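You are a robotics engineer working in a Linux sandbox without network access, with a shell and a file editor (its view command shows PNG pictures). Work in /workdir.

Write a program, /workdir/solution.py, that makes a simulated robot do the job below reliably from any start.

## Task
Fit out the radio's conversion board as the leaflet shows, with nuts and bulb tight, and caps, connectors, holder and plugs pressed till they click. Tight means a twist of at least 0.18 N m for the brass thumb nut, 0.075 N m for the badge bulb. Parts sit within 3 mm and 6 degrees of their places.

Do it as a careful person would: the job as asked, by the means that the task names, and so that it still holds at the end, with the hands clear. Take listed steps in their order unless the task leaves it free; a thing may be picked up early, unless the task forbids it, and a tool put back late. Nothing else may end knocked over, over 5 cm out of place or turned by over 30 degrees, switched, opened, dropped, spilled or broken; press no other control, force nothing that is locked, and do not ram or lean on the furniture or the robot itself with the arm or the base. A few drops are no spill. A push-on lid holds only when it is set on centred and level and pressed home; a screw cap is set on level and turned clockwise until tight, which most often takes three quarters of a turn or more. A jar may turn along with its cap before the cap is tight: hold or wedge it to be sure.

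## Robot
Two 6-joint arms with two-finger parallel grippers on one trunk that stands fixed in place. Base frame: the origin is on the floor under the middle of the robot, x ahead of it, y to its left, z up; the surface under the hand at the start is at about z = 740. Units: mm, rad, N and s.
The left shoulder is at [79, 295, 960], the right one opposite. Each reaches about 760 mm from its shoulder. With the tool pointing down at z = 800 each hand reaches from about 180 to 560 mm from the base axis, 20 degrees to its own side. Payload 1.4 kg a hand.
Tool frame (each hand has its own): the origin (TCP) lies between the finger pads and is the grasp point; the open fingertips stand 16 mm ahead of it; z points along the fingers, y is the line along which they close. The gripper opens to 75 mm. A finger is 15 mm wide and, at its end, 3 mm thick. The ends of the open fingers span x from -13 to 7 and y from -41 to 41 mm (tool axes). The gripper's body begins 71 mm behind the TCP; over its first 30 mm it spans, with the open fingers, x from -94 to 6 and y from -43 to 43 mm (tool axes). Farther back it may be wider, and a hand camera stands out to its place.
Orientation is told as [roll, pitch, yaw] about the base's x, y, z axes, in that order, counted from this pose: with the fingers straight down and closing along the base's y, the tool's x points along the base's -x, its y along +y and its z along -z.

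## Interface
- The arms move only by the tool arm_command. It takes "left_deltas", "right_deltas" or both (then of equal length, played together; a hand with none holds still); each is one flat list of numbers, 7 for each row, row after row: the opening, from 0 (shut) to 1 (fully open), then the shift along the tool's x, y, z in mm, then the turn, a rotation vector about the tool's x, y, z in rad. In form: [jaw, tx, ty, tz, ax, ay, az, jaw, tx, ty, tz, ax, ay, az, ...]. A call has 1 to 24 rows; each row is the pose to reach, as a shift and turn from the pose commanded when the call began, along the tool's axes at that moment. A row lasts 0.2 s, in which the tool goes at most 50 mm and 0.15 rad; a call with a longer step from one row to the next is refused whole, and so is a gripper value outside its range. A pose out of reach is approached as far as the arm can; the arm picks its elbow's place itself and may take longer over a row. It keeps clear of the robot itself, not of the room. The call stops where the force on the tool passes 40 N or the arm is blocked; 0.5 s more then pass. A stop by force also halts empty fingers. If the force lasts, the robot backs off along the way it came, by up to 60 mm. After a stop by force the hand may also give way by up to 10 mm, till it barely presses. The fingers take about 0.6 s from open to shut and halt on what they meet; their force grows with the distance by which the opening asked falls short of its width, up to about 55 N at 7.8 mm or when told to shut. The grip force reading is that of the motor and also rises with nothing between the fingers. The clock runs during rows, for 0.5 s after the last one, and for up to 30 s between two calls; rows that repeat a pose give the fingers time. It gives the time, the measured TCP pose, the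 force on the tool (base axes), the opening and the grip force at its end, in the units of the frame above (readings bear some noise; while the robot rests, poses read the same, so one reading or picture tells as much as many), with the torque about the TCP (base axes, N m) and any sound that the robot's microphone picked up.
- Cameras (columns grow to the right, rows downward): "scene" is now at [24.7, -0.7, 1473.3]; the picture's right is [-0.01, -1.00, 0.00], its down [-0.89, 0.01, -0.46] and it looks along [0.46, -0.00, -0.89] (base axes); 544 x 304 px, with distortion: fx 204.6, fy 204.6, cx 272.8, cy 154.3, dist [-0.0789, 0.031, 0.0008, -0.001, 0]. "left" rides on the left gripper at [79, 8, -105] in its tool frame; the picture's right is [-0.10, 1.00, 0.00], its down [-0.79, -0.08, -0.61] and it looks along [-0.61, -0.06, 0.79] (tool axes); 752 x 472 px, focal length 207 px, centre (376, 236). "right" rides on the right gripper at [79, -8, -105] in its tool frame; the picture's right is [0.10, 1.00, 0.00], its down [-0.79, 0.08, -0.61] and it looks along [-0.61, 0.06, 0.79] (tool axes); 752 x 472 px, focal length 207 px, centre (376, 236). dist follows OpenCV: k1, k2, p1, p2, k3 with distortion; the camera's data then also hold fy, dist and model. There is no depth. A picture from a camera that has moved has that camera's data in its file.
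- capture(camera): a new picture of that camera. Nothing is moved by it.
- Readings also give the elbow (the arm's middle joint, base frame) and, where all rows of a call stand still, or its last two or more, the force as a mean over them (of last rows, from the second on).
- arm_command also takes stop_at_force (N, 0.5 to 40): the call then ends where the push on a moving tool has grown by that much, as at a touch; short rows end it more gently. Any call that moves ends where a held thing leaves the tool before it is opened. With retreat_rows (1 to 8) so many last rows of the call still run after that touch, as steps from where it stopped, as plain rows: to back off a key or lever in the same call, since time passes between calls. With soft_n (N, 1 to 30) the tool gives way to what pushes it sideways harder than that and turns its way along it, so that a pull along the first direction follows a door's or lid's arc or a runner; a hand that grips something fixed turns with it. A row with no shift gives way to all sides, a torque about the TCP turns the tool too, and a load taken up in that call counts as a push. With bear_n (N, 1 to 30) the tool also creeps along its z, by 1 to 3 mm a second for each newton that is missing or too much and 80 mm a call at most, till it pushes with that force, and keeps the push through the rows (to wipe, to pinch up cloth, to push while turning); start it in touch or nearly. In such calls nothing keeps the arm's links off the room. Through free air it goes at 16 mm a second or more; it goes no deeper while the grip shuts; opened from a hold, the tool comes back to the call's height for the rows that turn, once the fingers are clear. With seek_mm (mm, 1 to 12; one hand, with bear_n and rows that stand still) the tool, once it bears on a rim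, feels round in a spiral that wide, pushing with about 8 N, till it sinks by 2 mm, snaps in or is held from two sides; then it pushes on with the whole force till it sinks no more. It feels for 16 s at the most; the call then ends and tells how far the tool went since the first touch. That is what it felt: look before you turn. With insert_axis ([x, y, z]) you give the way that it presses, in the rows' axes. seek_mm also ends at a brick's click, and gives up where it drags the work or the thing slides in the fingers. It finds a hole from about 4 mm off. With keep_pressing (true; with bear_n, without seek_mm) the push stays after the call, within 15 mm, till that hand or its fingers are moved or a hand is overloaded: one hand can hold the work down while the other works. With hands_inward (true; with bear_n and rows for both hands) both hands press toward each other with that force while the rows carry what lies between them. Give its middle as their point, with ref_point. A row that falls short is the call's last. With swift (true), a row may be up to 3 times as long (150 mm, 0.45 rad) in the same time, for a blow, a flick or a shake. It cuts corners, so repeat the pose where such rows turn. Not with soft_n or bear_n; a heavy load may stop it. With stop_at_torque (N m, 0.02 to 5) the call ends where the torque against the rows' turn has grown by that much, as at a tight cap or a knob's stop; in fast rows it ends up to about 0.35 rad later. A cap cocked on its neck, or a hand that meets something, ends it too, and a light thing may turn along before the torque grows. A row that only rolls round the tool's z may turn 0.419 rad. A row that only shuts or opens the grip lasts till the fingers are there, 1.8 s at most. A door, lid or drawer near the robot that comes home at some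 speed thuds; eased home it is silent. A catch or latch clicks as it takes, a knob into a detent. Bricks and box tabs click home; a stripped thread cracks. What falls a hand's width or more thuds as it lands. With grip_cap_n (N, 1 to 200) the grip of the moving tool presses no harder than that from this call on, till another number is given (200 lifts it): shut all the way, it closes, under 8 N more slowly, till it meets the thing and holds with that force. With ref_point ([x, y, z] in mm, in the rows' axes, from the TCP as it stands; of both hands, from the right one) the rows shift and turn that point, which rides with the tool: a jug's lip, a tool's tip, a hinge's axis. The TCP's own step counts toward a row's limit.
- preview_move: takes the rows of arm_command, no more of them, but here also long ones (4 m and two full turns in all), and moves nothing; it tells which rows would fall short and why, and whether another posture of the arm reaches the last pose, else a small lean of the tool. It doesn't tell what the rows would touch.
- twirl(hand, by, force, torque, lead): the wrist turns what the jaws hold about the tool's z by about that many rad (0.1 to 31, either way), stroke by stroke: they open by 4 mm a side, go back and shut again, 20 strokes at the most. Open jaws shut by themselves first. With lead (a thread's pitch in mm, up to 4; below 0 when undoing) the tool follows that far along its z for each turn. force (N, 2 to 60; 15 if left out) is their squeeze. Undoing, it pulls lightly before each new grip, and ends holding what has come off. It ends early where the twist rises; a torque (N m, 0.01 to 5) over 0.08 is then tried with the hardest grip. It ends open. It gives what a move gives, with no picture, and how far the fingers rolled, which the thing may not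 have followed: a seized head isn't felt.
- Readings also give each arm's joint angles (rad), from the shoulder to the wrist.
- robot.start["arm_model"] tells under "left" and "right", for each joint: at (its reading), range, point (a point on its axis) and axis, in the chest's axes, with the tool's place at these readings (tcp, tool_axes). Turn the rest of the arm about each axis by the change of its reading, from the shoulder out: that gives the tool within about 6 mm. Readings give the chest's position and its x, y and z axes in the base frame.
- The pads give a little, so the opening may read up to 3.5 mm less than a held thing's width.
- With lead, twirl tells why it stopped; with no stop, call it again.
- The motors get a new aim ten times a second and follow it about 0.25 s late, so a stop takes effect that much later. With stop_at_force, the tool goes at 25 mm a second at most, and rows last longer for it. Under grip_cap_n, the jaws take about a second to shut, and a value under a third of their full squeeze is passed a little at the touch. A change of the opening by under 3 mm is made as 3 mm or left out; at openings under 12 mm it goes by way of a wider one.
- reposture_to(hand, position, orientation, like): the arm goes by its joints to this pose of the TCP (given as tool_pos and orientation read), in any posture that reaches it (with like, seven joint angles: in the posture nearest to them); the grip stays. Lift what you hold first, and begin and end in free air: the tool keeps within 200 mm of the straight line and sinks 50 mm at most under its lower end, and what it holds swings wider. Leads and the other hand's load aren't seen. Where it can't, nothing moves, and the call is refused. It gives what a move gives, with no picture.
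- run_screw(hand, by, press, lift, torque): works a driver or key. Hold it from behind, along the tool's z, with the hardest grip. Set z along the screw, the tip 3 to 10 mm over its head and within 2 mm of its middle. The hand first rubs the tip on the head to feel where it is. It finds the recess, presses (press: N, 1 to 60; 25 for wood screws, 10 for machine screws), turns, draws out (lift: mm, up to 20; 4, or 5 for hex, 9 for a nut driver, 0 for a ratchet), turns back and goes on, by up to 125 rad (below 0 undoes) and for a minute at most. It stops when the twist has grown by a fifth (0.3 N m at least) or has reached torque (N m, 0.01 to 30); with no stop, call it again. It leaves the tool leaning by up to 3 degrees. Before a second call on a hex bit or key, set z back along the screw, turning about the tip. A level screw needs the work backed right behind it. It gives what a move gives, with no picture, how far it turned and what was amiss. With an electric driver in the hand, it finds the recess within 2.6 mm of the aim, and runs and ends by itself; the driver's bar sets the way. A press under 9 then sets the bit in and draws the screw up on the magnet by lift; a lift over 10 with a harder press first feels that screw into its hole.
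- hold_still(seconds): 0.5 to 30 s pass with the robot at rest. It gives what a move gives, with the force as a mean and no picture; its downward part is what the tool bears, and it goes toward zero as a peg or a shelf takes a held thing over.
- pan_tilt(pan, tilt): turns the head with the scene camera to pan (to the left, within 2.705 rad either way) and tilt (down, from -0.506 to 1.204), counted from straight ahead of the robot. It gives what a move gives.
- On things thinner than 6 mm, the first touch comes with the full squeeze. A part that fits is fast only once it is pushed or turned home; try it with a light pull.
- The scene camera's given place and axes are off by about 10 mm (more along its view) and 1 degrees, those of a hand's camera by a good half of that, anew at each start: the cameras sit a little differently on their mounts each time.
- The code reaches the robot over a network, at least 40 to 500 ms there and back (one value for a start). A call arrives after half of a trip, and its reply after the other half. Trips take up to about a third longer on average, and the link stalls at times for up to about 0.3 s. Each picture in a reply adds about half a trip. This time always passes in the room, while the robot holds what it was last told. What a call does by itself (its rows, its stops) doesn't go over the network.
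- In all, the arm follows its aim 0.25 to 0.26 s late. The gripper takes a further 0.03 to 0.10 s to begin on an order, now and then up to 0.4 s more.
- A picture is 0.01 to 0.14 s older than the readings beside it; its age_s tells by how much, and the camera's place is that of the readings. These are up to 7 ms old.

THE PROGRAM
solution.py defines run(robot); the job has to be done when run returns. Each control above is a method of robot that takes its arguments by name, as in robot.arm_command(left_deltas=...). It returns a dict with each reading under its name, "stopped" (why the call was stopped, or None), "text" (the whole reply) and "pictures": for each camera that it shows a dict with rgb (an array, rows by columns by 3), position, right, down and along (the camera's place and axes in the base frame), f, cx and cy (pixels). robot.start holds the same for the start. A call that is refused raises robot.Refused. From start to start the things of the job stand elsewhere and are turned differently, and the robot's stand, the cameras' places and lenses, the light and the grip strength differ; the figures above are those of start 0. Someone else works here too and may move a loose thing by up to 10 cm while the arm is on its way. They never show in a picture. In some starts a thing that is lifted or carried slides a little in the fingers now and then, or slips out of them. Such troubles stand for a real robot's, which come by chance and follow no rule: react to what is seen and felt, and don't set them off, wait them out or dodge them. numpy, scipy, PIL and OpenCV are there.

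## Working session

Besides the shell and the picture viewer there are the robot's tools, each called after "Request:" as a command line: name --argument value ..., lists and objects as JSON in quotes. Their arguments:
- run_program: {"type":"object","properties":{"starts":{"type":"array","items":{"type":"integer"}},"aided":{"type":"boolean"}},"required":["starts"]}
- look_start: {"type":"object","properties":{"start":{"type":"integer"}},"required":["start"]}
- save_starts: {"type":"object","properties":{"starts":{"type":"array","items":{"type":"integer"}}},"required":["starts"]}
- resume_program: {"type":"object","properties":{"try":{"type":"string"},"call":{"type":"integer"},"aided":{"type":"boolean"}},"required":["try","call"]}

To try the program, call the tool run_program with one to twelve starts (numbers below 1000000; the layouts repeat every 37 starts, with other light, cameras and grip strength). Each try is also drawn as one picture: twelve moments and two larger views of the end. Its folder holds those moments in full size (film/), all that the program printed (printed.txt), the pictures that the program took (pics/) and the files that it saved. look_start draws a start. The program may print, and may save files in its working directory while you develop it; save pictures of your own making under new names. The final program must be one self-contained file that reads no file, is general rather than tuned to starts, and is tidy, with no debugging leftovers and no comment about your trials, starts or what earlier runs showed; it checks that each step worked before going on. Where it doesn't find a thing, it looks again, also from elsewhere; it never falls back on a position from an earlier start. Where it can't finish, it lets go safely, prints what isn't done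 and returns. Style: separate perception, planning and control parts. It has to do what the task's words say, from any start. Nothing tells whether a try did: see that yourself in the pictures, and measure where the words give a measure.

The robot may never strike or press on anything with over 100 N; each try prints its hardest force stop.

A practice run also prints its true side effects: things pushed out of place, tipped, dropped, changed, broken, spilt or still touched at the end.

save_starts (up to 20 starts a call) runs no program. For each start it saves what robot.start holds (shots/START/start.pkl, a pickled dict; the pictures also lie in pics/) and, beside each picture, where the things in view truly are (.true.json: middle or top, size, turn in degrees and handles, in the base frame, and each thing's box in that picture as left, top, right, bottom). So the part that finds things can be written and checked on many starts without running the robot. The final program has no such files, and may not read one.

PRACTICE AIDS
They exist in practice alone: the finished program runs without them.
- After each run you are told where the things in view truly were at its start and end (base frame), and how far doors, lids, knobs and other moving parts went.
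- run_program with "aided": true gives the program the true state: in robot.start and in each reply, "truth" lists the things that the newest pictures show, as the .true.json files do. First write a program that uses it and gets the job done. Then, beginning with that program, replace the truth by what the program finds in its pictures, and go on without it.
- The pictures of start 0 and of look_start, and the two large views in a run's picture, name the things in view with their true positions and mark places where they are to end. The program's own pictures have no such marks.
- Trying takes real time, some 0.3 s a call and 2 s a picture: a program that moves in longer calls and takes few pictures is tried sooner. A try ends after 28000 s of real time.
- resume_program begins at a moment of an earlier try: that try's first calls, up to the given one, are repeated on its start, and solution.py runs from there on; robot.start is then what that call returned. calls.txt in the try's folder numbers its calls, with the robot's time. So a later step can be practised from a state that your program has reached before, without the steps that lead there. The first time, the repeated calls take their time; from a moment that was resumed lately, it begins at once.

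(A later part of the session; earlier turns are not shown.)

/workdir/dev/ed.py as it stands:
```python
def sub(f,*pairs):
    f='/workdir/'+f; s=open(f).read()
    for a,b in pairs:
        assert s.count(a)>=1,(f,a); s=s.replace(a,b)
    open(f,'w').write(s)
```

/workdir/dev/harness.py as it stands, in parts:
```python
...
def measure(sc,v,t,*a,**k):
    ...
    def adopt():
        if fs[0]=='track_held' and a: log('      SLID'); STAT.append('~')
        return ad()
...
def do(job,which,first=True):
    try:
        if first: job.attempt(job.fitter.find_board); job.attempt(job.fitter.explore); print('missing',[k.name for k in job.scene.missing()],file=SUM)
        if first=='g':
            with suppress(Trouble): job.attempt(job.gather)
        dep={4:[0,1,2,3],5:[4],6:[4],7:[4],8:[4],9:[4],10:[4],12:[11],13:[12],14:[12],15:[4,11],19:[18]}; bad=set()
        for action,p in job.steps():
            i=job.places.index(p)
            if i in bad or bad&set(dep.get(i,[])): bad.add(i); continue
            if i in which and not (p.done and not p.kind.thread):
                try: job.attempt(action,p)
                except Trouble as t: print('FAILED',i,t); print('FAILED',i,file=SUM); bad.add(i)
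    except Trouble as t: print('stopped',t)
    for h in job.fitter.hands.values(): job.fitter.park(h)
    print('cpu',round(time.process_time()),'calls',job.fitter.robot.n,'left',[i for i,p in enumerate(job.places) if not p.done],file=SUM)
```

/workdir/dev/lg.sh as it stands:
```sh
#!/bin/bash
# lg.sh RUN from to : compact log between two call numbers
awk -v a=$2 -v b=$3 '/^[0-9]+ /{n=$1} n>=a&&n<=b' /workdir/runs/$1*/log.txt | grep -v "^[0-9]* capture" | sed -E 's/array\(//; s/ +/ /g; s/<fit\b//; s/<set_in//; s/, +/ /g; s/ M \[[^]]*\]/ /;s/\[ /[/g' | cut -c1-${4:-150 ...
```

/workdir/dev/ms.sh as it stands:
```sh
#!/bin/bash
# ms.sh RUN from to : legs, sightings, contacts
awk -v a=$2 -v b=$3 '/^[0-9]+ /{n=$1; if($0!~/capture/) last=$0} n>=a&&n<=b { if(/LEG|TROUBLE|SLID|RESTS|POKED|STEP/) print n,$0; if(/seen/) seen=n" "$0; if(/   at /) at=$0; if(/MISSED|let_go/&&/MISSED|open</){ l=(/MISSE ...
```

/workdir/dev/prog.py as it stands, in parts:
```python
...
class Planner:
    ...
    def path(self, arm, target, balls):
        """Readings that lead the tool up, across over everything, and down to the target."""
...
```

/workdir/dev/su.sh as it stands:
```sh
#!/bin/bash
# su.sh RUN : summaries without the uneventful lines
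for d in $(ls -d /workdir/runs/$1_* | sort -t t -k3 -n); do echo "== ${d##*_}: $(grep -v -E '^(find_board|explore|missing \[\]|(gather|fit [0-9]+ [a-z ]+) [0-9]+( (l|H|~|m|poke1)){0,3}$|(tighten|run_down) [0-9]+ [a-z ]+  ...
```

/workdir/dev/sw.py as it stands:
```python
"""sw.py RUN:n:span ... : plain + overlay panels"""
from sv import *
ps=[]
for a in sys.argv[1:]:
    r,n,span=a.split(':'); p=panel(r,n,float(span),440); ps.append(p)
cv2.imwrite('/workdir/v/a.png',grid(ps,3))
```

Request:
run_program --starts '[1,2,4,5,6,7,8,9,14,15,17,3]' --aided true

```text
start 1: the program ran to its end; ended at 543 s after 308 calls; force stops 0; side effects: none; picture: runs/031_start1/film.png
truly, at the start (base frame, mm): conversion board middle [569.0, 34.0, 778.0], turned -89.0 degrees; red amplifier module middle [636.0, -179.0, 751.0], turned -80.0 degrees; white spacer middle [394.0, -225.0, 747.0], turned -48.0 degrees; white spacer middle [646.0, -331.0, 747.0], turned -163.0 degrees; white spacer middle [448.0, -179.0, 747.0], turned -62.0 degrees; white spacer middle [485.0, -363.0, 747.0], turned 74.0 degrees; black power supply middle [568.0, 251.0, 756.0], turned 132.0 degrees; wooden clamp bar middle [441.0, 408.0, 746.0], turned -151.0 degrees; black post cap middle [514.0, -170.0, 746.0], turned -27.0 degrees; black post cap middle [523.0, -237.0, 746.0], turned 89.0 degrees; black post cap middle [524.0, -291.0, 746.0], turned 164.0 degrees; green terminal block middle [605.0, -368.0, 746.0], turned -16.0 degrees; green terminal block middle [467.0, -241.0, 746.0], turned 80.0 degrees; brass thumb nut middle [722.0, 373.0, 747.0], turned -151.0 degrees; brass thumb nut middle [392.0, 202.0, 747.0], turned 50.0 degrees; green lever connector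 middle [434.0, 113.0, 747.0], turned -170.0 degrees
truly, at the end (base frame, mm): conversion board middle [570.0, 30.0, 778.0], turned -90.0 degrees; red amplifier module middle [636.0, -179.0, 751.0], turned -80.0 degrees; white spacer middle [394.0, -225.0, 747.0], turned -48.0 degrees; white spacer middle [646.0, -331.0, 747.0], turned -163.0 degrees; white spacer middle [448.0, -179.0, 747.0], turned -62.0 degrees; white spacer middle [485.0, -363.0, 747.0], turned 74.0 degrees; black power supply middle [622.0, 93.0, 771.0], turned -89.0 degrees; wooden clamp bar middle [622.0, 89.0, 793.0], turned -90.0 degrees; black post cap middle [514.0, -170.0, 746.0], turned -27.0 degrees; black post cap middle [523.0, -237.0, 746.0], turned 89.0 degrees; black post cap middle [524.0, -291.0, 746.0], turned 164.0 degrees; black post cap middle [718.0, -229.0, 746.0], turned 106.0 degrees; green terminal block middle [605.0, -368.0, 746.0], turned -16.0 degrees; green terminal block middle [467.0, -241.0, 746.0], turned 80.0 degrees; brass thumb nut middle [722.0, 373.0, 747.0], turned -151.0 degrees; brass thumb nut middle [392.0, 202.0, 747.0], turned 50.0 degrees

start 2: the program ran to its end; ended at 169 s after 91 calls; force stops 0; side effects: none; picture: runs/031_start2/film.png
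truly, at the start (base frame, mm): conversion board middle [507.0, 99.0, 778.0], turned -91.0 degrees; red amplifier module middle [617.0, -139.0, 751.0], turned -87.0 degrees; white spacer middle [421.0, -234.0, 747.0], turned 134.0 degrees; white spacer middle [439.0, -360.0, 747.0], turned 123.0 degrees; white spacer middle [499.0, -309.0, 747.0], turned -22.0 degrees; black power supply middle [653.0, 339.0, 756.0], turned -91.0 degrees; wooden clamp bar middle [430.0, 295.0, 746.0], turned 81.0 degrees; black post cap middle [477.0, -145.0, 746.0], turned -44.0 degrees; black post cap middle [445.0, -65.0, 746.0], turned -15.0 degrees; black post cap middle [512.0, -78.0, 746.0], turned -13.0 degrees; green terminal block middle [484.0, -253.0, 746.0], turned 80.0 degrees; green terminal block middle [332.0, -247.0, 746.0], turned 106.0 degrees; brass thumb nut middle [644.0, 120.0, 747.0], turned 120.0 degrees; brass thumb nut middle [357.0, 186.0, 747.0], turned -179.0 degrees; green lever connector middle [338.0, 341.0, 747.0], turned -123.0 degrees; green lever connector middle [566.0, 293.0, 747.0], turned -159.0 degrees
truly, at the end (base frame, mm): conversion board middle [507.0, 99.0, 778.0], turned -91.0 degrees; red amplifier module middle [617.0, -139.0, 751.0], turned -87.0 degrees; white spacer middle [421.0, -234.0, 747.0], turned 134.0 degrees; white spacer middle [439.0, -360.0, 747.0], turned 123.0 degrees; white spacer middle [711.0, -152.0, 747.0], turned 173.0 degrees; white spacer middle [499.0, -309.0, 747.0], turned -22.0 degrees; black power supply middle [561.0, 160.0, 771.0], turned -91.0 degrees; wooden clamp bar middle [560.0, 156.0, 793.0], turned 89.0 degrees; black post cap middle [477.0, -145.0, 746.0], turned -44.0 degrees;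 black post cap middle [445.0, -65.0, 746.0], turned -15.0 degrees; black post cap middle [674.0, -278.0, 746.0], turned -24.0 degrees; black post cap middle [512.0, -78.0, 746.0], turned -13.0 degrees; green terminal block middle [484.0, -253.0, 746.0], turned 80.0 degrees; green terminal block middle [332.0, -247.0, 746.0], turned 106.0 degrees; brass thumb nut middle [644.0, 120.0, 747.0], turned 120.0 degrees; brass thumb nut middle [357.0, 186.0, 747.0], turned -179.0 degrees

start 4: the program ran to its end; ended at 197 s after 99 calls; force stops 0; side effects: none; picture: runs/031_start4/film.png
truly, at the start (base frame, mm): conversion board middle [562.0, 125.0, 778.0], turned -92.0 degrees; red amplifier module middle [716.0, -184.0, 751.0], turned 92.0 degrees; white spacer middle [429.0, 172.0, 747.0], turned -111.0 degrees; white spacer middle [480.0, -222.0, 747.0], turned -7.0 degrees; white spacer middle [485.0, -59.0, 747.0], turned 171.0 degrees; black power supply middle [678.0, 337.0, 756.0], turned -108.0 degrees; wooden clamp bar middle [453.0, 396.0, 746.0], turned -133.0 degrees; black post cap middle [417.0, -36.0, 746.0], turned -80.0 degrees; black post cap middle [445.0, -220.0, 746.0], turned 41.0 degrees; black post cap middle [436.0, -167.0, 746.0], turned 68.0 degrees; black post cap middle [407.0, -95.0, 746.0], turned -7.0 degrees; green terminal block middle [523.0, -261.0, 746.0], turned -23.0 degrees; green terminal block middle [378.0, 105.0, 746.0], turned 101.0 degrees; brass thumb nut middle [706.0, 182.0, 747.0], turned -130.0 degrees; brass thumb nut middle [409.0, 220.0, 747.0], turned -114.0 degrees; green lever connector middle [528.0, 542.0, 747.0], turned -59.0 degrees
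truly, at the end (base frame, mm): conversion board middle [562.0, 125.0, 778.0], turned -92.0 degrees; red amplifier module middle [716.0, -184.0, 751.0], turned 92.0 degrees; white spacer middle [583.0, -147.0, 747.0], turned 96.0 degrees; white spacer middle [480.0, -222.0, 747.0], turned -7.0 degrees; white spacer middle [485.0, -59.0, 747.0], turned 171.0 degrees; black power supply middle [616.0, 185.0, 771.0], turned -92.0 degrees; wooden clamp bar middle [615.0, 181.0, 793.0], turned -91.0 degrees; black post cap middle [417.0, -36.0, 746.0], turned -80.0 degrees; black post cap middle [445.0, -220.0, 746.0], turned 41.0 degrees; black post cap middle [436.0, -167.0, 746.0], turned 68.0 degrees; black post cap middle [407.0, -95.0, 746.0], turned -7.0 degrees; green terminal block middle [523.0, -261.0, 746.0], turned -23.0 degrees; green terminal block middle [378.0, 105.0, 746.0], turned 101.0 degrees; brass thumb nut middle [706.0, 182.0, 747.0], turned -130.0 degrees; brass thumb nut middle [409.0, 220.0, 747.0], turned -114.0 degrees; green lever connector middle [528.0, 542.0, 747.0], turned -59.0 degrees

start 5: the program ran to its end; ended at 268 s after 175 calls; force stops 0; side effects: none; picture: runs/031_start5/film.png
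truly, at the start (base frame, mm): conversion board middle [475.0, -20.0, 778.0], turned -90.0 degrees; red amplifier module middle [423.0, -431.0, 751.0], turned 86.0 degrees; white spacer middle [500.0, -227.0, 747.0], turned 137.0 degrees; white spacer middle [603.0, -141.0, 747.0], turned 140.0 degrees; white spacer middle [353.0, -358.0, 747.0], turned 109.0 degrees; white spacer middle [325.0, -230.0, 747.0], turned -125.0 degrees; black power supply middle [638.0, 276.0, 756.0], turned 79.0 degrees; wooden clamp bar middle [547.0, 179.0, 746.0], turned -78.0 degrees; black post cap middle [394.0, -248.0, 746.0], turned -152.0 degrees; black post cap middle [456.0, -216.0, 746.0], turned 95.0 degrees; black post cap middle [399.0, -213.0, 746.0], turned 160.0 degrees; green terminal block middle [306.0, -392.0, 746.0], turned -88.0 degrees; green terminal block middle [505.0, -175.0, 746.0], turned 1.0 degrees; brass thumb nut middle [511.0, 233.0, 747.0], turned -166.0 degrees; brass thumb nut middle [272.0, 68.0, 747.0], turned 112.0 degrees; green lever connector middle [420.0, 208.0, 747.0], turned 112.0 degrees
truly, at the end (base frame, mm): conversion board middle [475.0, -20.0, 778.0], turned -90.0 degrees; red amplifier module middle [423.0, -431.0, 751.0], turned 86.0 degrees; white spacer middle [500.0, -227.0, 747.0], turned 137.0 degrees; white spacer middle [603.0, -141.0, 747.0], turned 140.0 degrees; white spacer middle [353.0, -358.0, 747.0], turned 109.0 degrees; white spacer middle [325.0, -230.0, 747.0], turned -125.0 degrees; black power supply middle [528.0, 43.0, 771.0], turned -90.0 degrees; wooden clamp bar middle [527.0, 37.0, 796.0], turned -90.0 degrees; black post cap middle [394.0, -248.0, 746.0], turned -152.0 degrees; black post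 cap middle [456.0, -216.0, 746.0], turned 95.0 degrees; black post cap middle [638.0, -321.0, 746.0], turned -89.0 degrees; black post cap middle [399.0, -213.0, 746.0], turned 160.0 degrees; green terminal block middle [306.0, -392.0, 746.0], turned -88.0 degrees; green terminal block middle [505.0, -175.0, 746.0], turned 1.0 degrees; brass thumb nut middle [511.0, 233.0, 747.0], turned -166.0 degrees; brass thumb nut middle [272.0, 68.0, 747.0], turned 112.0 degrees

start 6: the program ran to its end; ended at 115 s after 75 calls; force stops 0; side effects: none; picture: runs/031_start6/film.png
truly, at the start (base frame, mm): conversion board middle [537.0, 132.0, 778.0], turned -88.0 degrees; red amplifier module middle [542.0, -78.0, 751.0], turned -80.0 degrees; white spacer middle [451.0, -119.0, 747.0], turned -101.0 degrees; white spacer middle [468.0, -233.0, 747.0], turned 46.0 degrees; white spacer middle [417.0, -193.0, 747.0], turned -123.0 degrees; white spacer middle [412.0, -28.0, 747.0], turned 25.0 degrees; black power supply middle [563.0, 368.0, 756.0], turned -69.0 degrees; wooden clamp bar middle [468.0, 522.0, 746.0], turned 158.0 degrees; black post cap middle [684.0, -263.0, 746.0], turned -93.0 degrees; black post cap middle [430.0, -251.0, 746.0], turned -42.0 degrees; black post cap middle [350.0, -82.0, 746.0], turned -127.0 degrees; green terminal block middle [340.0, 160.0, 746.0], turned 18.0 degrees; green terminal block middle [697.0, -169.0, 746.0], turned 25.0 degrees; brass thumb nut middle [330.0, 221.0, 747.0], turned 74.0 degrees; brass thumb nut middle [418.0, 371.0, 747.0], turned 95.0 degrees; green lever connector middle [347.0, 288.0, 747.0], turned 172.0 degrees
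truly, at the end (base frame, mm): conversion board middle [537.0, 132.0, 778.0], turned -88.0 degrees; red amplifier module middle [542.0, -78.0, 751.0], turned -80.0 degrees; white spacer middle [451.0, -119.0, 747.0], turned -101.0 degrees; white spacer middle [468.0, -233.0, 747.0], turned 46.0 degrees; white spacer middle [417.0, -193.0, 747.0], turned -123.0 degrees; black power supply middle [587.0, 196.0, 771.0], turned -88.0 degrees; wooden clamp bar middle [588.0, 191.0, 793.0], turned 92.0 degrees; black post cap middle [629.0, -190.0, 746.0], turned -126.0 degrees; black post cap middle [684.0, -263.0, 746.0], turned -93.0 degrees; black post cap middle [430.0, -251.0, 746.0], turned -42.0 degrees; green terminal block middle [340.0, 160.0, 746.0], turned 18.0 degrees; green terminal block middle [697.0, -169.0, 746.0], turned 25.0 degrees; brass thumb nut middle [330.0, 221.0, 747.0], turned 74.0 degrees; brass thumb nut middle [418.0, 371.0, 747.0], turned 95.0 degrees; green lever connector middle [347.0, 288.0, 747.0], turned 172.0 degrees; green lever connector middle [399.0, 287.0, 747.0], turned -170.0 degrees

start 7: the program ran to its end; ended at 563 s after 261 calls; force stops 0; side effects: none; picture: runs/031_start7/film.png
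truly, at the start (base frame, mm): conversion board middle [507.0, 44.0, 778.0], turned -89.0 degrees; red amplifier module middle [757.0, -205.0, 751.0], turned 132.0 degrees; white spacer middle [537.0, -233.0, 747.0], turned 15.0 degrees; white spacer middle [485.0, -123.0, 747.0], turned -123.0 degrees; white spacer middle [406.0, -128.0, 747.0], turned 178.0 degrees; white spacer middle [653.0, 78.0, 747.0], turned -171.0 degrees; black power supply middle [648.0, 291.0, 756.0], turned -82.0 degrees; wooden clamp bar middle [340.0, 400.0, 746.0], turned 41.0 degrees; black post cap middle [575.0, -145.0, 746.0], turned -61.0 degrees; black post cap middle [350.0, -149.0, 746.0], turned -69.0 degrees; black post cap middle [505.0, -313.0, 746.0], turned 12.0 degrees; black post cap middle [380.0, -336.0, 746.0], turned -62.0 degrees; green terminal block middle [359.0, -191.0, 746.0], turned -27.0 degrees; green terminal block middle [362.0, -107.0, 746.0], turned 84.0 degrees; brass thumb nut middle [469.0, 208.0, 747.0], turned -78.0 degrees; brass thumb nut middle [359.0, 149.0, 747.0], turned 145.0 degrees
truly, at the end (base frame, mm): conversion board middle [507.0, 44.0, 778.0], turned -89.0 degrees; red amplifier module middle [757.0, -205.0, 751.0], turned 132.0 degrees; white spacer middle [537.0, -233.0, 747.0], turned 15.0 degrees; white spacer middle [485.0, -123.0, 747.0], turned -123.0 degrees; white spacer middle [406.0, -128.0, 747.0], turned 178.0 degrees; black power supply middle [428.0, 262.0, 761.0], turned 69.0 degrees; wooden clamp bar middle [340.0, 400.0, 746.0], turned 41.0 degrees; black post cap middle [575.0, -145.0, 746.0], turned -61.0 degrees; black post cap middle [350.0, -149.0, 746.0], turned -69.0 degrees; black post cap middle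 [505.0, -313.0, 746.0], turned 12.0 degrees; black post cap middle [380.0, -336.0, 746.0], turned -62.0 degrees; green terminal block middle [359.0, -191.0, 746.0], turned -27.0 degrees; green terminal block middle [362.0, -107.0, 746.0], turned 84.0 degrees; brass thumb nut middle [471.0, 208.0, 748.0], turned -78.0 degrees; brass thumb nut middle [359.0, 149.0, 747.0], turned 145.0 degrees; green lever connector middle [475.0, 397.0, 747.0], turned -86.0 degrees
FAILED 11 no power supply is to be found

start 8: the program ran to its end; ended at 247 s after 142 calls; force stops 0; side effects: none; picture: runs/031_start8/film.png
truly, at the start (base frame, mm): conversion board middle [544.0, 40.0, 778.0], turned -94.0 degrees; red amplifier module middle [599.0, -186.0, 751.0], turned -83.0 degrees; white spacer middle [468.0, -241.0, 747.0], turned 61.0 degrees; white spacer middle [624.0, -309.0, 747.0], turned -32.0 degrees; white spacer middle [414.0, -243.0, 747.0], turned 46.0 degrees; white spacer middle [511.0, -128.0, 747.0], turned 131.0 degrees; black power supply middle [704.0, 335.0, 756.0], turned -97.0 degrees; wooden clamp bar middle [372.0, 88.0, 746.0], turned 178.0 degrees; black post cap middle [362.0, -225.0, 746.0], turned 81.0 degrees; black post cap middle [342.0, -127.0, 746.0], turned -21.0 degrees; black post cap middle [438.0, -194.0, 746.0], turned -9.0 degrees; black post cap middle [323.0, -182.0, 746.0], turned -164.0 degrees; green terminal block middle [371.0, -184.0, 746.0], turned -65.0 degrees; green terminal block middle [685.0, -242.0, 746.0], turned 105.0 degrees; brass thumb nut middle [625.0, 212.0, 747.0], turned -143.0 degrees; brass thumb nut middle [448.0, 328.0, 747.0], turned -156.0 degrees
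truly, at the end (base frame, mm): conversion board middle [544.0, 40.0, 778.0], turned -94.0 degrees; red amplifier module middle [599.0, -186.0, 751.0], turned -83.0 degrees; white spacer middle [468.0, -241.0, 747.0], turned 61.0 degrees; white spacer middle [624.0, -309.0, 747.0], turned -32.0 degrees; white spacer middle [414.0, -243.0, 747.0], turned 46.0 degrees; white spacer middle [511.0, -128.0, 747.0], turned 131.0 degrees; black power supply middle [796.0, 409.0, 756.0], turned -94.0 degrees; wooden clamp bar middle [372.0, 88.0, 746.0], turned 178.0 degrees; black post cap middle [362.0, -225.0, 746.0], turned 81.0 degrees; black post cap middle [342.0, -127.0, 746.0], turned -21.0 degrees; black post cap middle [438.0, -194.0, 746.0], turned -9.0 degrees; black post cap middle [323.0, -182.0, 746.0], turned -164.0 degrees; green terminal block middle [371.0, -184.0, 746.0], turned -65.0 degrees; green terminal block middle [685.0, -242.0, 746.0], turned 105.0 degrees; brass thumb nut middle [625.0, 212.0, 747.0], turned -143.0 degrees; brass thumb nut middle [448.0, 328.0, 747.0], turned -156.0 degrees
FAILED 11 the power supply is out of reach

start 9: the program ran to its end; ended at 183 s after 98 calls; force stops 0; side effects: none; picture: runs/031_start9/film.png
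truly, at the start (base frame, mm): conversion board middle [525.0, 30.0, 778.0], turned -90.0 degrees; red amplifier module middle [516.0, -354.0, 751.0], turned -76.0 degrees; white spacer middle [659.0, 128.0, 747.0], turned -172.0 degrees; white spacer middle [483.0, -140.0, 747.0], turned -116.0 degrees; white spacer middle [623.0, -228.0, 747.0], turned 132.0 degrees; white spacer middle [389.0, -194.0, 747.0], turned -94.0 degrees; black power supply middle [621.0, 285.0, 756.0], turned -84.0 degrees; wooden clamp bar middle [476.0, 440.0, 746.0], turned -158.0 degrees; black post cap middle [545.0, -207.0, 746.0], turned 149.0 degrees; black post cap middle [394.0, -253.0, 746.0], turned -147.0 degrees; black post cap middle [384.0, -125.0, 746.0], turned 168.0 degrees; green terminal block middle [442.0, -146.0, 746.0], turned -59.0 degrees; green terminal block middle [557.0, -152.0, 746.0], turned 24.0 degrees; brass thumb nut middle [463.0, 248.0, 747.0], turned 4.0 degrees; brass thumb nut middle [554.0, 209.0, 747.0], turned -97.0 degrees; green lever connector middle [381.0, 282.0, 747.0], turned -30.0 degrees
truly, at the end (base frame, mm): conversion board middle [525.0, 30.0, 778.0], turned -90.0 degrees; red amplifier module middle [516.0, -354.0, 751.0], turned -76.0 degrees; white spacer middle [659.0, 128.0, 747.0], turned -172.0 degrees; white spacer middle [483.0, -140.0, 747.0], turned -116.0 degrees; white spacer middle [623.0, -228.0, 747.0], turned 132.0 degrees; white spacer middle [389.0, -194.0, 747.0], turned -94.0 degrees; black power supply middle [577.0, 92.0, 771.0], turned -90.0 degrees; wooden clamp bar middle [578.0, 87.0, 793.0], turned -89.0 degrees; black post cap middle [545.0, -207.0, 746.0], turned 149.0 degrees; black post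 cap middle [695.0, -201.0, 746.0], turned 124.0 degrees; black post cap middle [394.0, -253.0, 746.0], turned -147.0 degrees; black post cap middle [384.0, -125.0, 746.0], turned 168.0 degrees; green terminal block middle [442.0, -146.0, 746.0], turned -59.0 degrees; green terminal block middle [557.0, -152.0, 746.0], turned 24.0 degrees; brass thumb nut middle [463.0, 248.0, 747.0], turned 4.0 degrees; brass thumb nut middle [554.0, 209.0, 747.0], turned -97.0 degrees

start 14: the program ran to its end; ended at 238 s after 124 calls; force stops 0; side effects: none; picture: runs/031_start14/film.png
truly, at the start (base frame, mm): conversion board middle [578.0, 92.0, 778.0], turned -89.0 degrees; red amplifier module middle [592.0, -213.0, 751.0], turned 68.0 degrees; white spacer middle [438.0, 42.0, 747.0], turned 38.0 degrees; white spacer middle [558.0, -69.0, 747.0], turned -13.0 degrees; white spacer middle [390.0, 91.0, 747.0], turned 79.0 degrees; white spacer middle [355.0, -79.0, 747.0], turned 83.0 degrees; black power supply middle [628.0, 320.0, 756.0], turned -87.0 degrees; wooden clamp bar middle [483.0, 289.0, 746.0], turned -26.0 degrees; black post cap middle [429.0, -289.0, 746.0], turned -75.0 degrees; black post cap middle [369.0, -231.0, 746.0], turned -14.0 degrees; black post cap middle [466.0, -113.0, 746.0], turned -152.0 degrees; black post cap middle [525.0, -88.0, 746.0], turned -4.0 degrees; green terminal block middle [422.0, -130.0, 746.0], turned -165.0 degrees; green terminal block middle [424.0, 132.0, 746.0], turned -53.0 degrees; brass thumb nut middle [398.0, 227.0, 747.0], turned -1.0 degrees; brass thumb nut middle [423.0, 451.0, 747.0], turned 78.0 degrees
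truly, at the end (base frame, mm): conversion board middle [581.0, 90.0, 778.0], turned -90.0 degrees; red amplifier module middle [592.0, -213.0, 751.0], turned 68.0 degrees; white spacer middle [558.0, -69.0, 747.0], turned -13.0 degrees; black power supply middle [634.0, 152.0, 771.0], turned -90.0 degrees; wooden clamp bar middle [634.0, 147.0, 793.0], turned -91.0 degrees; black post cap middle [429.0, -289.0, 746.0], turned -75.0 degrees; black post cap middle [369.0, -231.0, 746.0], turned -14.0 degrees; black post cap middle [466.0, -113.0, 746.0], turned -152.0 degrees; black post cap middle [525.0, -88.0, 746.0], turned -4.0 degrees; green terminal block middle [422.0, -130.0, 746.0], turned -165.0 degrees; green terminal block middle [424.0, 132.0, 746.0], turned -53.0 degrees; brass thumb nut middle [398.0, 227.0, 747.0], turned -1.0 degrees; brass thumb nut middle [423.0, 451.0, 747.0], turned 78.0 degrees; green lever connector middle [437.0, 378.0, 747.0], turned 127.0 degrees; green lever connector middle [691.0, 359.0, 747.0], turned -164.0 degrees; badge lamp holder middle [348.0, 315.0, 753.0], turned -137.0 degrees

start 15: the program ran to its end; ended at 191 s after 105 calls; force stops 0; side effects: none; picture: runs/031_start15/film.png
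truly, at the start (base frame, mm): conversion board middle [569.0, -34.0, 778.0], turned -87.0 degrees; red amplifier module middle [633.0, -288.0, 751.0], turned 167.0 degrees; white spacer middle [414.0, -167.0, 747.0], turned 11.0 degrees; white spacer middle [665.0, -375.0, 747.0], turned -22.0 degrees; white spacer middle [420.0, -286.0, 747.0], turned 165.0 degrees; black power supply middle [651.0, 215.0, 756.0], turned -97.0 degrees; wooden clamp bar middle [400.0, 0.0, 746.0], turned -104.0 degrees; black post cap middle [509.0, -217.0, 746.0], turned 49.0 degrees; black post cap middle [625.0, -205.0, 746.0], turned 4.0 degrees; black post cap middle [559.0, -415.0, 746.0], turned -58.0 degrees; green terminal block middle [394.0, -344.0, 746.0], turned -138.0 degrees; green terminal block middle [517.0, -427.0, 746.0], turned 130.0 degrees; brass thumb nut middle [399.0, 168.0, 747.0], turned 90.0 degrees; brass thumb nut middle [427.0, 104.0, 747.0], turned -41.0 degrees; green lever connector middle [515.0, 263.0, 747.0], turned 76.0 degrees; green lever connector middle [467.0, 378.0, 747.0], turned -53.0 degrees
truly, at the end (base frame, mm): conversion board middle [569.0, -34.0, 778.0], turned -87.0 degrees; red amplifier module middle [633.0, -288.0, 751.0], turned 167.0 degrees; white spacer middle [414.0, -167.0, 747.0], turned 11.0 degrees; white spacer middle [665.0, -375.0, 747.0], turned -22.0 degrees; white spacer middle [707.0, -120.0, 747.0], turned -145.0 degrees; white spacer middle [420.0, -286.0, 747.0], turned 165.0 degrees; black power supply middle [619.0, 29.0, 771.0], turned -88.0 degrees; wooden clamp bar middle [618.0, 26.0, 793.0], turned -87.0 degrees; black post cap middle [509.0, -217.0, 746.0], turned 49.0 degrees; black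 post cap middle [704.0, -3.0, 746.0], turned 20.0 degrees; black post cap middle [625.0, -205.0, 746.0], turned 4.0 degrees; black post cap middle [559.0, -415.0, 746.0], turned -58.0 degrees; green terminal block middle [394.0, -344.0, 746.0], turned -138.0 degrees; green terminal block middle [517.0, -427.0, 746.0], turned 130.0 degrees; brass thumb nut middle [399.0, 168.0, 747.0], turned 90.0 degrees; brass thumb nut middle [427.0, 104.0, 747.0], turned -41.0 degrees

start 17: the program ran to its end; ended at 487 s after 259 calls; force stops 0; side effects: none; picture: runs/031_start17/film.png
truly, at the start (base frame, mm): conversion board middle [593.0, 141.0, 778.0], turned -91.0 degrees; red amplifier module middle [619.0, -119.0, 751.0], turned -84.0 degrees; white spacer middle [449.0, 182.0, 747.0], turned 145.0 degrees; white spacer middle [450.0, -15.0, 747.0], turned -88.0 degrees; white spacer middle [420.0, -59.0, 747.0], turned 116.0 degrees; black power supply middle [688.0, 350.0, 756.0], turned -153.0 degrees; wooden clamp bar middle [564.0, 343.0, 746.0], turned 56.0 degrees; black post cap middle [529.0, -266.0, 746.0], turned 7.0 degrees; black post cap middle [382.0, -37.0, 746.0], turned 149.0 degrees; black post cap middle [488.0, -137.0, 746.0], turned -90.0 degrees; green terminal block middle [446.0, -203.0, 746.0], turned 33.0 degrees; green terminal block middle [412.0, -97.0, 746.0], turned -96.0 degrees; brass thumb nut middle [507.0, 420.0, 747.0], turned 157.0 degrees; brass thumb nut middle [421.0, 459.0, 747.0], turned -161.0 degrees; green lever connector middle [420.0, 249.0, 747.0], turned 19.0 degrees; green lever connector middle [392.0, 299.0, 747.0], turned 70.0 degrees
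truly, at the end (base frame, mm): conversion board middle [593.0, 141.0, 778.0], turned -91.0 degrees; red amplifier module middle [619.0, -119.0, 751.0], turned -84.0 degrees; white spacer middle [577.0, -32.0, 747.0], turned 9.0 degrees; white spacer middle [449.0, 182.0, 747.0], turned 145.0 degrees; white spacer middle [450.0, -15.0, 747.0], turned -88.0 degrees; white spacer middle [420.0, -59.0, 747.0], turned 116.0 degrees; black power supply middle [562.0, 511.0, 762.0], turned -52.0 degrees; wooden clamp bar middle [564.0, 343.0, 746.0], turned 56.0 degrees; black post cap middle [529.0, -266.0, 746.0], turned 7.0 degrees; black post cap middle [719.0, -173.0, 746.0], turned 2.0 degrees; black post cap middle [382.0, -37.0, 746.0], turned 149.0 degrees; black post cap middle [488.0, -137.0, 746.0], turned -90.0 degrees; green terminal block middle [446.0, -203.0, 746.0], turned 33.0 degrees; green terminal block middle [412.0, -97.0, 746.0], turned -96.0 degrees; brass thumb nut middle [507.0, 420.0, 747.0], turned 157.0 degrees; brass thumb nut middle [421.0, 459.0, 747.0], turned -161.0 degrees
FAILED 11 no power supply is to be found

start 3: the program ran to its end; ended at 182 s after 113 calls; force stops 0; side effects: none; picture: runs/031_start3/film.png
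truly, at the start (base frame, mm): conversion board middle [518.0, 48.0, 778.0], turned 92.0 degrees; red amplifier module middle [583.0, -270.0, 751.0], turned -9.0 degrees; white spacer middle [384.0, -166.0, 747.0], turned -32.0 degrees; white spacer middle [463.0, -233.0, 747.0], turned 148.0 degrees; white spacer middle [589.0, -178.0, 747.0], turned -143.0 degrees; white spacer middle [406.0, -256.0, 747.0], turned -85.0 degrees; black power supply middle [628.0, 289.0, 756.0], turned -77.0 degrees; wooden clamp bar middle [383.0, 228.0, 746.0], turned 83.0 degrees; black post cap middle [497.0, -405.0, 746.0], turned -150.0 degrees; black post cap middle [529.0, -125.0, 746.0], turned -36.0 degrees; black post cap middle [397.0, -316.0, 746.0], turned -102.0 degrees; green terminal block middle [380.0, -214.0, 746.0], turned 154.0 degrees; green terminal block middle [358.0, -286.0, 746.0], turned -57.0 degrees; brass thumb nut middle [487.0, 247.0, 747.0], turned -102.0 degrees; brass thumb nut middle [383.0, 114.0, 747.0], turned 71.0 degrees; green lever connector middle [372.0, 305.0, 747.0], turned -141.0 degrees
truly, at the end (base frame, mm): conversion board middle [518.0, 48.0, 778.0], turned 92.0 degrees; red amplifier module middle [583.0, -270.0, 751.0], turned -9.0 degrees; white spacer middle [384.0, -166.0, 747.0], turned -32.0 degrees; white spacer middle [463.0, -233.0, 747.0], turned 148.0 degrees; white spacer middle [589.0, -178.0, 747.0], turned -143.0 degrees; white spacer middle [406.0, -256.0, 747.0], turned -85.0 degrees; black power supply middle [467.0, -16.0, 771.0], turned 92.0 degrees; wooden clamp bar middle [468.0, -12.0, 793.0], turned 92.0 degrees; black post cap middle [661.0, 28.0, 746.0], turned 121.0 degrees; black post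 cap middle [497.0, -405.0, 746.0], turned -150.0 degrees; black post cap middle [529.0, -125.0, 746.0], turned -36.0 degrees; black post cap middle [397.0, -316.0, 746.0], turned -102.0 degrees; green terminal block middle [380.0, -214.0, 746.0], turned 154.0 degrees; green terminal block middle [358.0, -286.0, 746.0], turned -57.0 degrees; brass thumb nut middle [487.0, 247.0, 747.0], turned -102.0 degrees; brass thumb nut middle [383.0, 114.0, 747.0], turned 71.0 degrees
```

```bash
cd /workdir; dev/su.sh 031 420; sed -i 's/cut -c1-210/cut -c1-${4:-210}/' dev/ms.sh
```

```text
== start1: missing ['thumb nut'];11 power supply 30 ~ ~ l ~ ~ [61: the board is not where it was] ~ l [74: is not where it was] [104: no power supply is to be found] s [136: is not where it was] [171: no power supply is to be found] s ~ ~ ~ [198: the board is not where it was] ~ l ~ ~ ~ ~ m ~ [240: the board is not where it was] ~ l ~ ~ ~ ~ ~;12 clamp bar 276 ~ ~ ~ ~ m ~ ~;cpu 97 calls 308 left [0, 1, 2, 3, 4, 5, 6, 7, 8, 9, 10, 13, 14, 15, 16, 17, 18, 19];
== start2: 11 power supply 29 H l s ~ ~ ~ ~ ~;12 clamp bar 68 ~ ~ ~ ~ ~;cpu 29 calls 91 left [0, 1, 2, 3, 4, 5, 6, 7, 8, 9, 10, 13, 14, 15, 16, 17, 18, 19];
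== start3: 11 power supply 31 H l s ~ ~ l ~ ~ ~ ~ ~;12 clamp bar 88 ~ ~ ~ ~ ~;cpu 29 calls 113 left [0, 1, 2, 3, 4, 5, 6, 7, 8, 9, 10, 13, 14, 15, 16, 17, 18, 19];
== start4: 11 power supply 29 H l s ~ ~ ~ ~ ~;12 clamp bar 75 ~ ~ ~ ~ ~;cpu 29 calls 99 left [0, 1, 2, 3, 4, 5, 6, 7, 8, 9, 10, 13, 14, 15, 16, 17, 18, 19];
== start5: 11 power supply 30 H [33: is not where it was] s H l ~ ~ ~ ~ m ~ m ~ m ~ m ~ m ~ ~ m ~ m ~ m [119: does not go in] ~ l ~ ~ ~;12 clamp bar 152 ~ ~ ~ ~ ~;cpu 38 calls 175 left [0, 1, 2, 3, 4, 5, 6, 7, 8, 9, 10, 13, 14, 15, 16, 17, 18, 19];
== start6: missing ['thumb nut'];11 power supply 29 ~ ~ ~ ~ ~;12 clamp bar 52 ~ ~ ~ ~ ~;cpu 18 calls 75 left [0, 1, 2, 3, 4, 5, 6, 7, 8, 9, 10, 13, 14, 15, 16, 17, 18, 19];
== start7: 11 power supply 31 H l [77: no power supply is to be found] [107: no power supply is to be found] s [119: is not where it was] ~ ~ ~ [136: the board is not where it was] ~ l s [166: is not where it was] [197: no power supply is to be found] [227: no power supply is to be found] [258: no power supply is to be found];FAILED 11;cpu 156 calls 261 left [0, 1, 2, 3, 4, 5, 6, 7, 8, 9, 10, 11, 12, 13, 14, 15, 16, 17, 18, 19];
== start8: 11 power supply 31 H [43: is not held right] s H [56: is not held right] s H [71: is not held right] s H [86: is not held right] [118: no power supply is to be found] s [131: is out of reach] [135: is out of reach] [139: is out of reach];FAILED 11;cpu 42 calls 142 left [0, 1, 2, 3, 4, 5, 6, 7, 8, 9, 10, 11, 12, 13, 14, 15, 16, 17, 18, 19];
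== start9: 11 power supply 31 H l ~ ~ ~ ~ ~;12 clamp bar 74 ~ ~ ~ ~ ~;cpu 27 calls 98 left [0, 1, 2, 3, 4, 5, 6, 7, 8, 9, 10, 13, 14, 15, 16, 17, 18, 19];
== start14: 11 power supply 31 H l s ~ ~ ~ ~ m ~ m ~ ~;12 clamp bar 87 s ~ ~ ~ ~ ~;cpu 40 calls 124 left [0, 1, 2, 3, 4, 5, 6, 7, 8, 9, 10, 13, 14, 15, 16, 17, 18, 19];
== start15: missing ['amplifier', 'stand'];11 power supply 30 H l s ~ ~ ~ ~ ~;12 clamp bar 72 ~ ~ ~ ~ m ~ m ~ ~;cpu 31 calls 105 left [0, 1, 2, 3, 4, 5, 6, 7, 8, 9, 10, 13, 14, 15, 16, 17, 18, 19];
== start17: 11 power supply 35 ~ ~ l ~ ~ ~ [68: the board is not where it was] ~ l ~ ~ ~ ~ [95: the board is not where it was] ~ l ~ ~ [121: : the held thing left the to] [126: is not where it was] [159: no power supply is to be found] [190: no power supply is to be found] [222: no power supply is to be found] [256: no power supply is to be found];FAILED 11;cpu 83 calls 259 left [0, 1, 2, 3, 4, 5, 6, 7, 8, 9, 10, 11, 12, 13, 14, 15, 16, 17, 18, 19];
```

```bash
cd /workdir && python3 - <<'E'
import sys; sys.path.insert(0,'dev')
from ed import sub
sub('dev/harness.py',("if fs[0]=='track_held' and a:","if fs[0]=='track_held' and a and a[0][2]:"),
("[i for i,p in enumerate(job.places) if not p.done]","[i for i,p in enumerate(job.places) if not p.done and i in which]"))
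E
dev/lg.sh 031_start7 31 47 170 | grep -v SLID; cd dev; python3 sw.py 031_start7:34:150 031_start7:37:150 031_start7:$(grep -E "capture.*lay" ../runs/031_start7/log.txt | head -1 | cut -d' ' -f1):150; grep capture ../runs/031_start7/log.txt | sed -n 13,22p | cut -c1-60
```

```text
 fit board 258 0.82 2 [-0.3 -1.3 -0.6 -0.1 -0. 0.1]
CHECKPOINT 31
STEP fit 11 power supply
 LEG power supply [661. 301. 756.] left yaw -55 tilt 52 -> yaw 50 tilt 52 [440. 252. 740.] width 61.0 askew
32 81s r park<travel<pick 22 [250.8 -481.7 997.8] F [0.4 -0.9 0.3]  gap 75.0 0.0
33 86s l travel<pick<fetch 17 [646.1 317. 796.1] F [1.1 -0.1 1.5]  gap 75.0 0.0
 fit board 802 0.68 11 [-1.8 0.4 2.3 -0.4 -0.5 -0. ]
 fit power supply 339 0.49 10 [-1.1 1.1 0.5 0.7 -0.2 0.7]
 fit power supply 339 0.67 11 [-1.6 3.8 0.4 0.3 -0.8 0.4]
35 88s l glide<pick<fetch 3 [642.2 323.1 779.8] F [-5.7 -2.2 1.4]  gap 75.0 0.1
36 89s l glide<pick<fetch 3 [640.9 321.9 761.4] F [4.1 1.3 -0.4]  gap 75.0 0.1
 fit board 362 0.58 2 [1. -2. -0. -0.2 0.4 -0.2]
 fit power supply 301 0.65 14 [-0. -1.6 -0.7 0.2 -0.4 -0.3]
38 91s l settle<pick<fetch 4 [643.6 319.7 763.5] F [-9.8 -3.1 1.7]  gap 75.0 0.0
39 93s l settle<pick<fetch 4 [642. 319.1 761.5] F [-3.3 -1.1 0.7]  gap 75.0 0.2
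40 94s l close<pick<fetch 2 [641. 318.6 762.3] F [-0.34 1.3 2.05]  gap 44.0 48.9
41 96s l glide<rise<pick 3 [639.2 320.2 782.4] F [-4. -0.9 -2.7]  gap 43.6 46.0
 fit power supply 229 0.19 6 [4.4 0.1 2.4 0.1 -0.7 4.4]
 fit power supply 201 0.23 9 [6.5 5.5 3.5 -2.6 1.1 7.2]
 fit power supply 203 0.24 9 [6.7 5.6 3.6 -2.6 1. 7.4]
43 100s l travel<lay<fetch 12 [517.3 235.4 852.9] F [7.4 -0.6 -2.2]  gap 43.6 46.9
44 103s l travel<lay<fetch 12 [399.1 234.6 775.4] F [-0.1 -0.1 -0.6]  gap 43.6 46.4
 fit board 326 0.53 6 [-1.2 -0.7 -1.5 0.2 -0.1 0. ]
 fit power supply 173 0.24 18 [2. 10. 2.6 -4.6 -4.6 5.2]
 fit power supply 173 0.25 13 [2. 10. 2.6 -4.5 -4.6 5.2]
 fit power supply 173 0.24 13 [2. 10. 2.6 -4.5 -4.6 5.3]
46 105s l glide<lay<fetch 3 [404.1 239.6 764.7] F [-2.2 1.1 4.5]  gap 43.6 45.4
47 106s l glide<lay<fetch 3 [404.7 239. 761.5] F [-3. 0. 7.4]  gap 43.2 43.2
31 capture {'camera': 'right'} observe<explore<do
34 capture {'camera': 'left'} pick<fetch<fit
37 capture {'camera': 'left'} pick<fetch<fit
42 capture {'camera': 'left'} pick<fetch<fit
45 capture {'camera': 'left'} lay<fetch<fit
50 capture {'camera': 'left'} lay<fetch<fit
52 capture {'camera': 'left'} observe<search<choose
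54 capture {'camera': 'left'} observe<search<choose
56 capture {'camera': 'left'} observe<search<choose
58 capture {'camera': 'left'} observe<search<choose
```

```bash
cd /workdir/dev; python3 sw.py 031_start7:37:190 031_start7:42:190 031_start7:50:190
```

```text
(no output)
```

View /workdir/v/a.png

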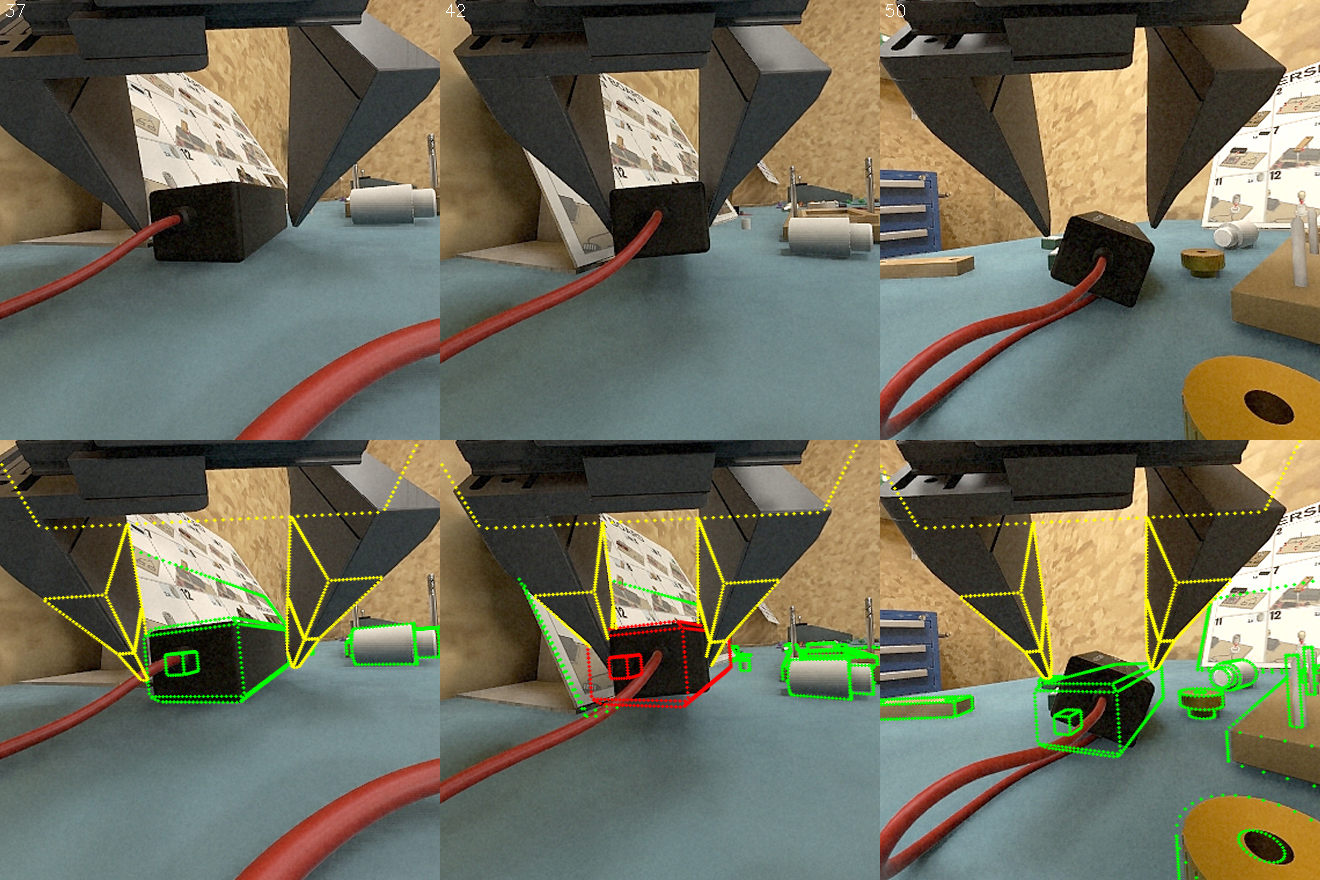

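```bash
cd /workdir; dev/ms.sh 031_start5 30 175 250 | grep -v SLID | sed -E 's/slid \[[^]]*\]//; s/gap.*//'; grep -E "capture.*(_sight|views_of)" runs/031_start5/log.txt | cut -d' ' -f1 | tr '\n' ' '
```

```text
30 STEP fit 11 power supply
30 LEG power supply [640. 287. 756.] left yaw 55 tilt 44 -> yaw -35 tilt 44 [465. 354. 740.] width 61.0 askew
33 TROUBLE the power supply is not where it was
37 LEG power supply [642. 289. 756.] left yaw -125 tilt -30 -> yaw 85 tilt -30 [322. 230. 740.] width 61.0 askew
IN | F [2.2 2.2 4.4] M [0.19 0.21 -0.18] 
56 LEG power supply [311. 229. 756.] left yaw 86 tilt -15 -> yaw 90 tilt -15 final lean 0.00 width 43 
MISS 71 seen [-1.1 1.9 8.5 0.2 0.1 0.3]  TRUE-err [2.6 -0.4 -0.5] tilt 1 (0) dyaw -0 | at [1.5 -0.5 4.2 -0.4 -0.7 0.3] F [-8. 3.5 6.7] M [0.38 -0.2 0.11] 
MISS 76 seen [1.7 0.8 11.4 -0.3 -0.9 0.3]  TRUE-err [1.1 0.6 -2.3] tilt 4 (1) dyaw -0 | at [2. -1.2 6.7 -0.4 -0.8 -0. ] F [-2.9 1.6 9.2] M [0.45 -0.15 0.14] 
MISS 84 seen [-0.6 -0.2 7.4 -0.4 -0.4 0.1]  TRUE-err [1.3 0.6 -1.4] tilt 3 (1) dyaw -0 | at [0.5 -0.4 5.5 -0. -0.1 -0.1] F [0. 1.3 7.8] M [0.41 -0.13 0.02] 
MISS 92 seen [0.7 1.2 9.8 0.2 -0.1 -0.2]  TRUE-err [0.8 0.3 -1.8] tilt 4 (0) dyaw 0 | at [0.4 -0.8 5.5 -0.1 -0. 0.1] F [-2.3 1.2 9.3] M [0.4 -0.17 0.11] 
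MISS 100 seen [1. 1. 9.5 -0. 0.2 0.1]  TRUE-err [1.4 0.5 -2.5] tilt 4 (0) dyaw -0 | at [3. -1.9 6.2 -0.6 -0.5 -0.1] F [-3.3 3.4 9.6] M [0.39 -0.1 0.08] 
MISS 108 seen [0.1 -1.5 2.8 -0. -0.1 0.1]  TRUE-err [1.4 1. -1.9] tilt 3 (0) dyaw -0 | at [-1. -2.8 1.5 -0.3 -0.2 0.2] F [-6.6 1.6 3.8] M [0.2 0.05 -0.05] 
MISS 111 seen [1.8 1.6 9.3 0.3 0.2 -0.1]  TRUE-err [1.6 1. -2.4] tilt 3 (0) dyaw 0 | at [3.1 -1.5 6.1 -0.5 -0.5 -0.2] F [-6. 2.7 9.1] M [0.26 -0.14 -0.01] 
MISS 116 seen [0.5 4.5 9.5 -0. -0. 0. ]  TRUE-err [1. 1. -1.6] tilt 4 (0) dyaw -0 | at [0.5 2.1 5.4 -0.1 -0.2 0.2] F [-7. 2.4 7.1] M [0.39 -0.19 0.08] 
119 TROUBLE the power supply does not go in
IN 116 seen [0.5 4.5 9.5 -0. -0. 0. ]  TRUE-err [1. 1. -1.6] tilt 4 (0) dyaw -0 | at [0.5 -1.2 21.3 0.1 -0. -0.1] F [-3.1 0.1 4.4] M [0.19 0.25 -0.12] 
129 LEG power supply [312. 228. 756.] left yaw -94 tilt 25 -> yaw -90 tilt 25 final lean 0.00 width 43 
IN 149 seen [-1.5 -0.2 1.2 -0.1 0.1 -0. ]  TRUE-err [4. -0.3 -0.3] tilt 1 (0) dyaw 0 | at [0.3 -0.6 1.5 -0.1 -0.1 -0.1] F [-2.2 1.7 3. ] M [-0.12 -0.07 0. ] 
152 RESTS [0.4 0.31 0.65 0.31 0.01 -0.14] TRUE-err [2.1 -0.7 -0.7] tilt 0 (0) dyaw 0
152 STEP fit 12 clamp bar
152 LEG clamp bar [550. 187. 746.] left yaw 12 tilt 25 -> yaw 0 tilt 25 final lean -0.00 width 22 
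IN 171 seen [-0.7 -0.2 0.1 -0.4 0.3 0.1]  TRUE-err [0.8 -0.6 -0.1] tilt 1 (0) dyaw -0 | at [-0.5 -0.6 0.5 -0.4 0.3 0.1] F [2.4 -2.8 6.1] M [0.09 0.11 0.02] 
174 RESTS [-0.92 0.37 1.48 -2.77 0.21 -0.44] TRUE-err [0.6 0.2 1.5] tilt 7 (3) dyaw 0
69 71 76 84 92 100 105 108 111 116 142 144 149 152 164 166 171 174 
```

```bash
cd /workdir; dev/lg.sh 031_start5 171 175 150 | grep -v SLID; cd dev; python3 sw.py 031_start5:76:190 031_start5:171:110 031_start5:174:110
```

```text
 fit board 931 0.83 1 [-0.2 0.2 0.1 0.1 0.1 -0. ]
 fit clamp bar 123 0.86 1 [-0.2 0. 0.2 0.1 0.2 -0. ]
 seen [-0.7 -0.2 0.1 -0.4 0.3 0.1] slid [-0.6 -0.5 0. ] sd [0.1 0.5] TRUE-err [0.8 -0.6 -0.1] tilt 1 (0) dyaw -0
172 262s l open<let_go 1 [523. 38.2 803. ] F [-0.51 0.51 5.22]  gap 30.1 0.1
173 264s l glide<withdraw<let_go 4 [515.7 38. 828. ] F [-0.1 -0.3 -1.7]  gap 30.1 0.0
 fit board 1076 0.80 6 [0.7 -0.8 1.2 -0.1 -0.1 0. ]
 fit clamp bar 131 0.60 11 [-1.2 -0.9 1.8 -0.2 -3. -0.5]
 RESTS [-0.92 0.37 1.48 -2.77 0.21 -0.44] TRUE-err [0.6 0.2 1.5] tilt 7 (3) dyaw 0
CHECKPOINT 174
175 268s l park<do<<module> 16 [274.1 470.6 998.3] F [0.6 -0.4 -2.4]  gap 75.0 0.1
```

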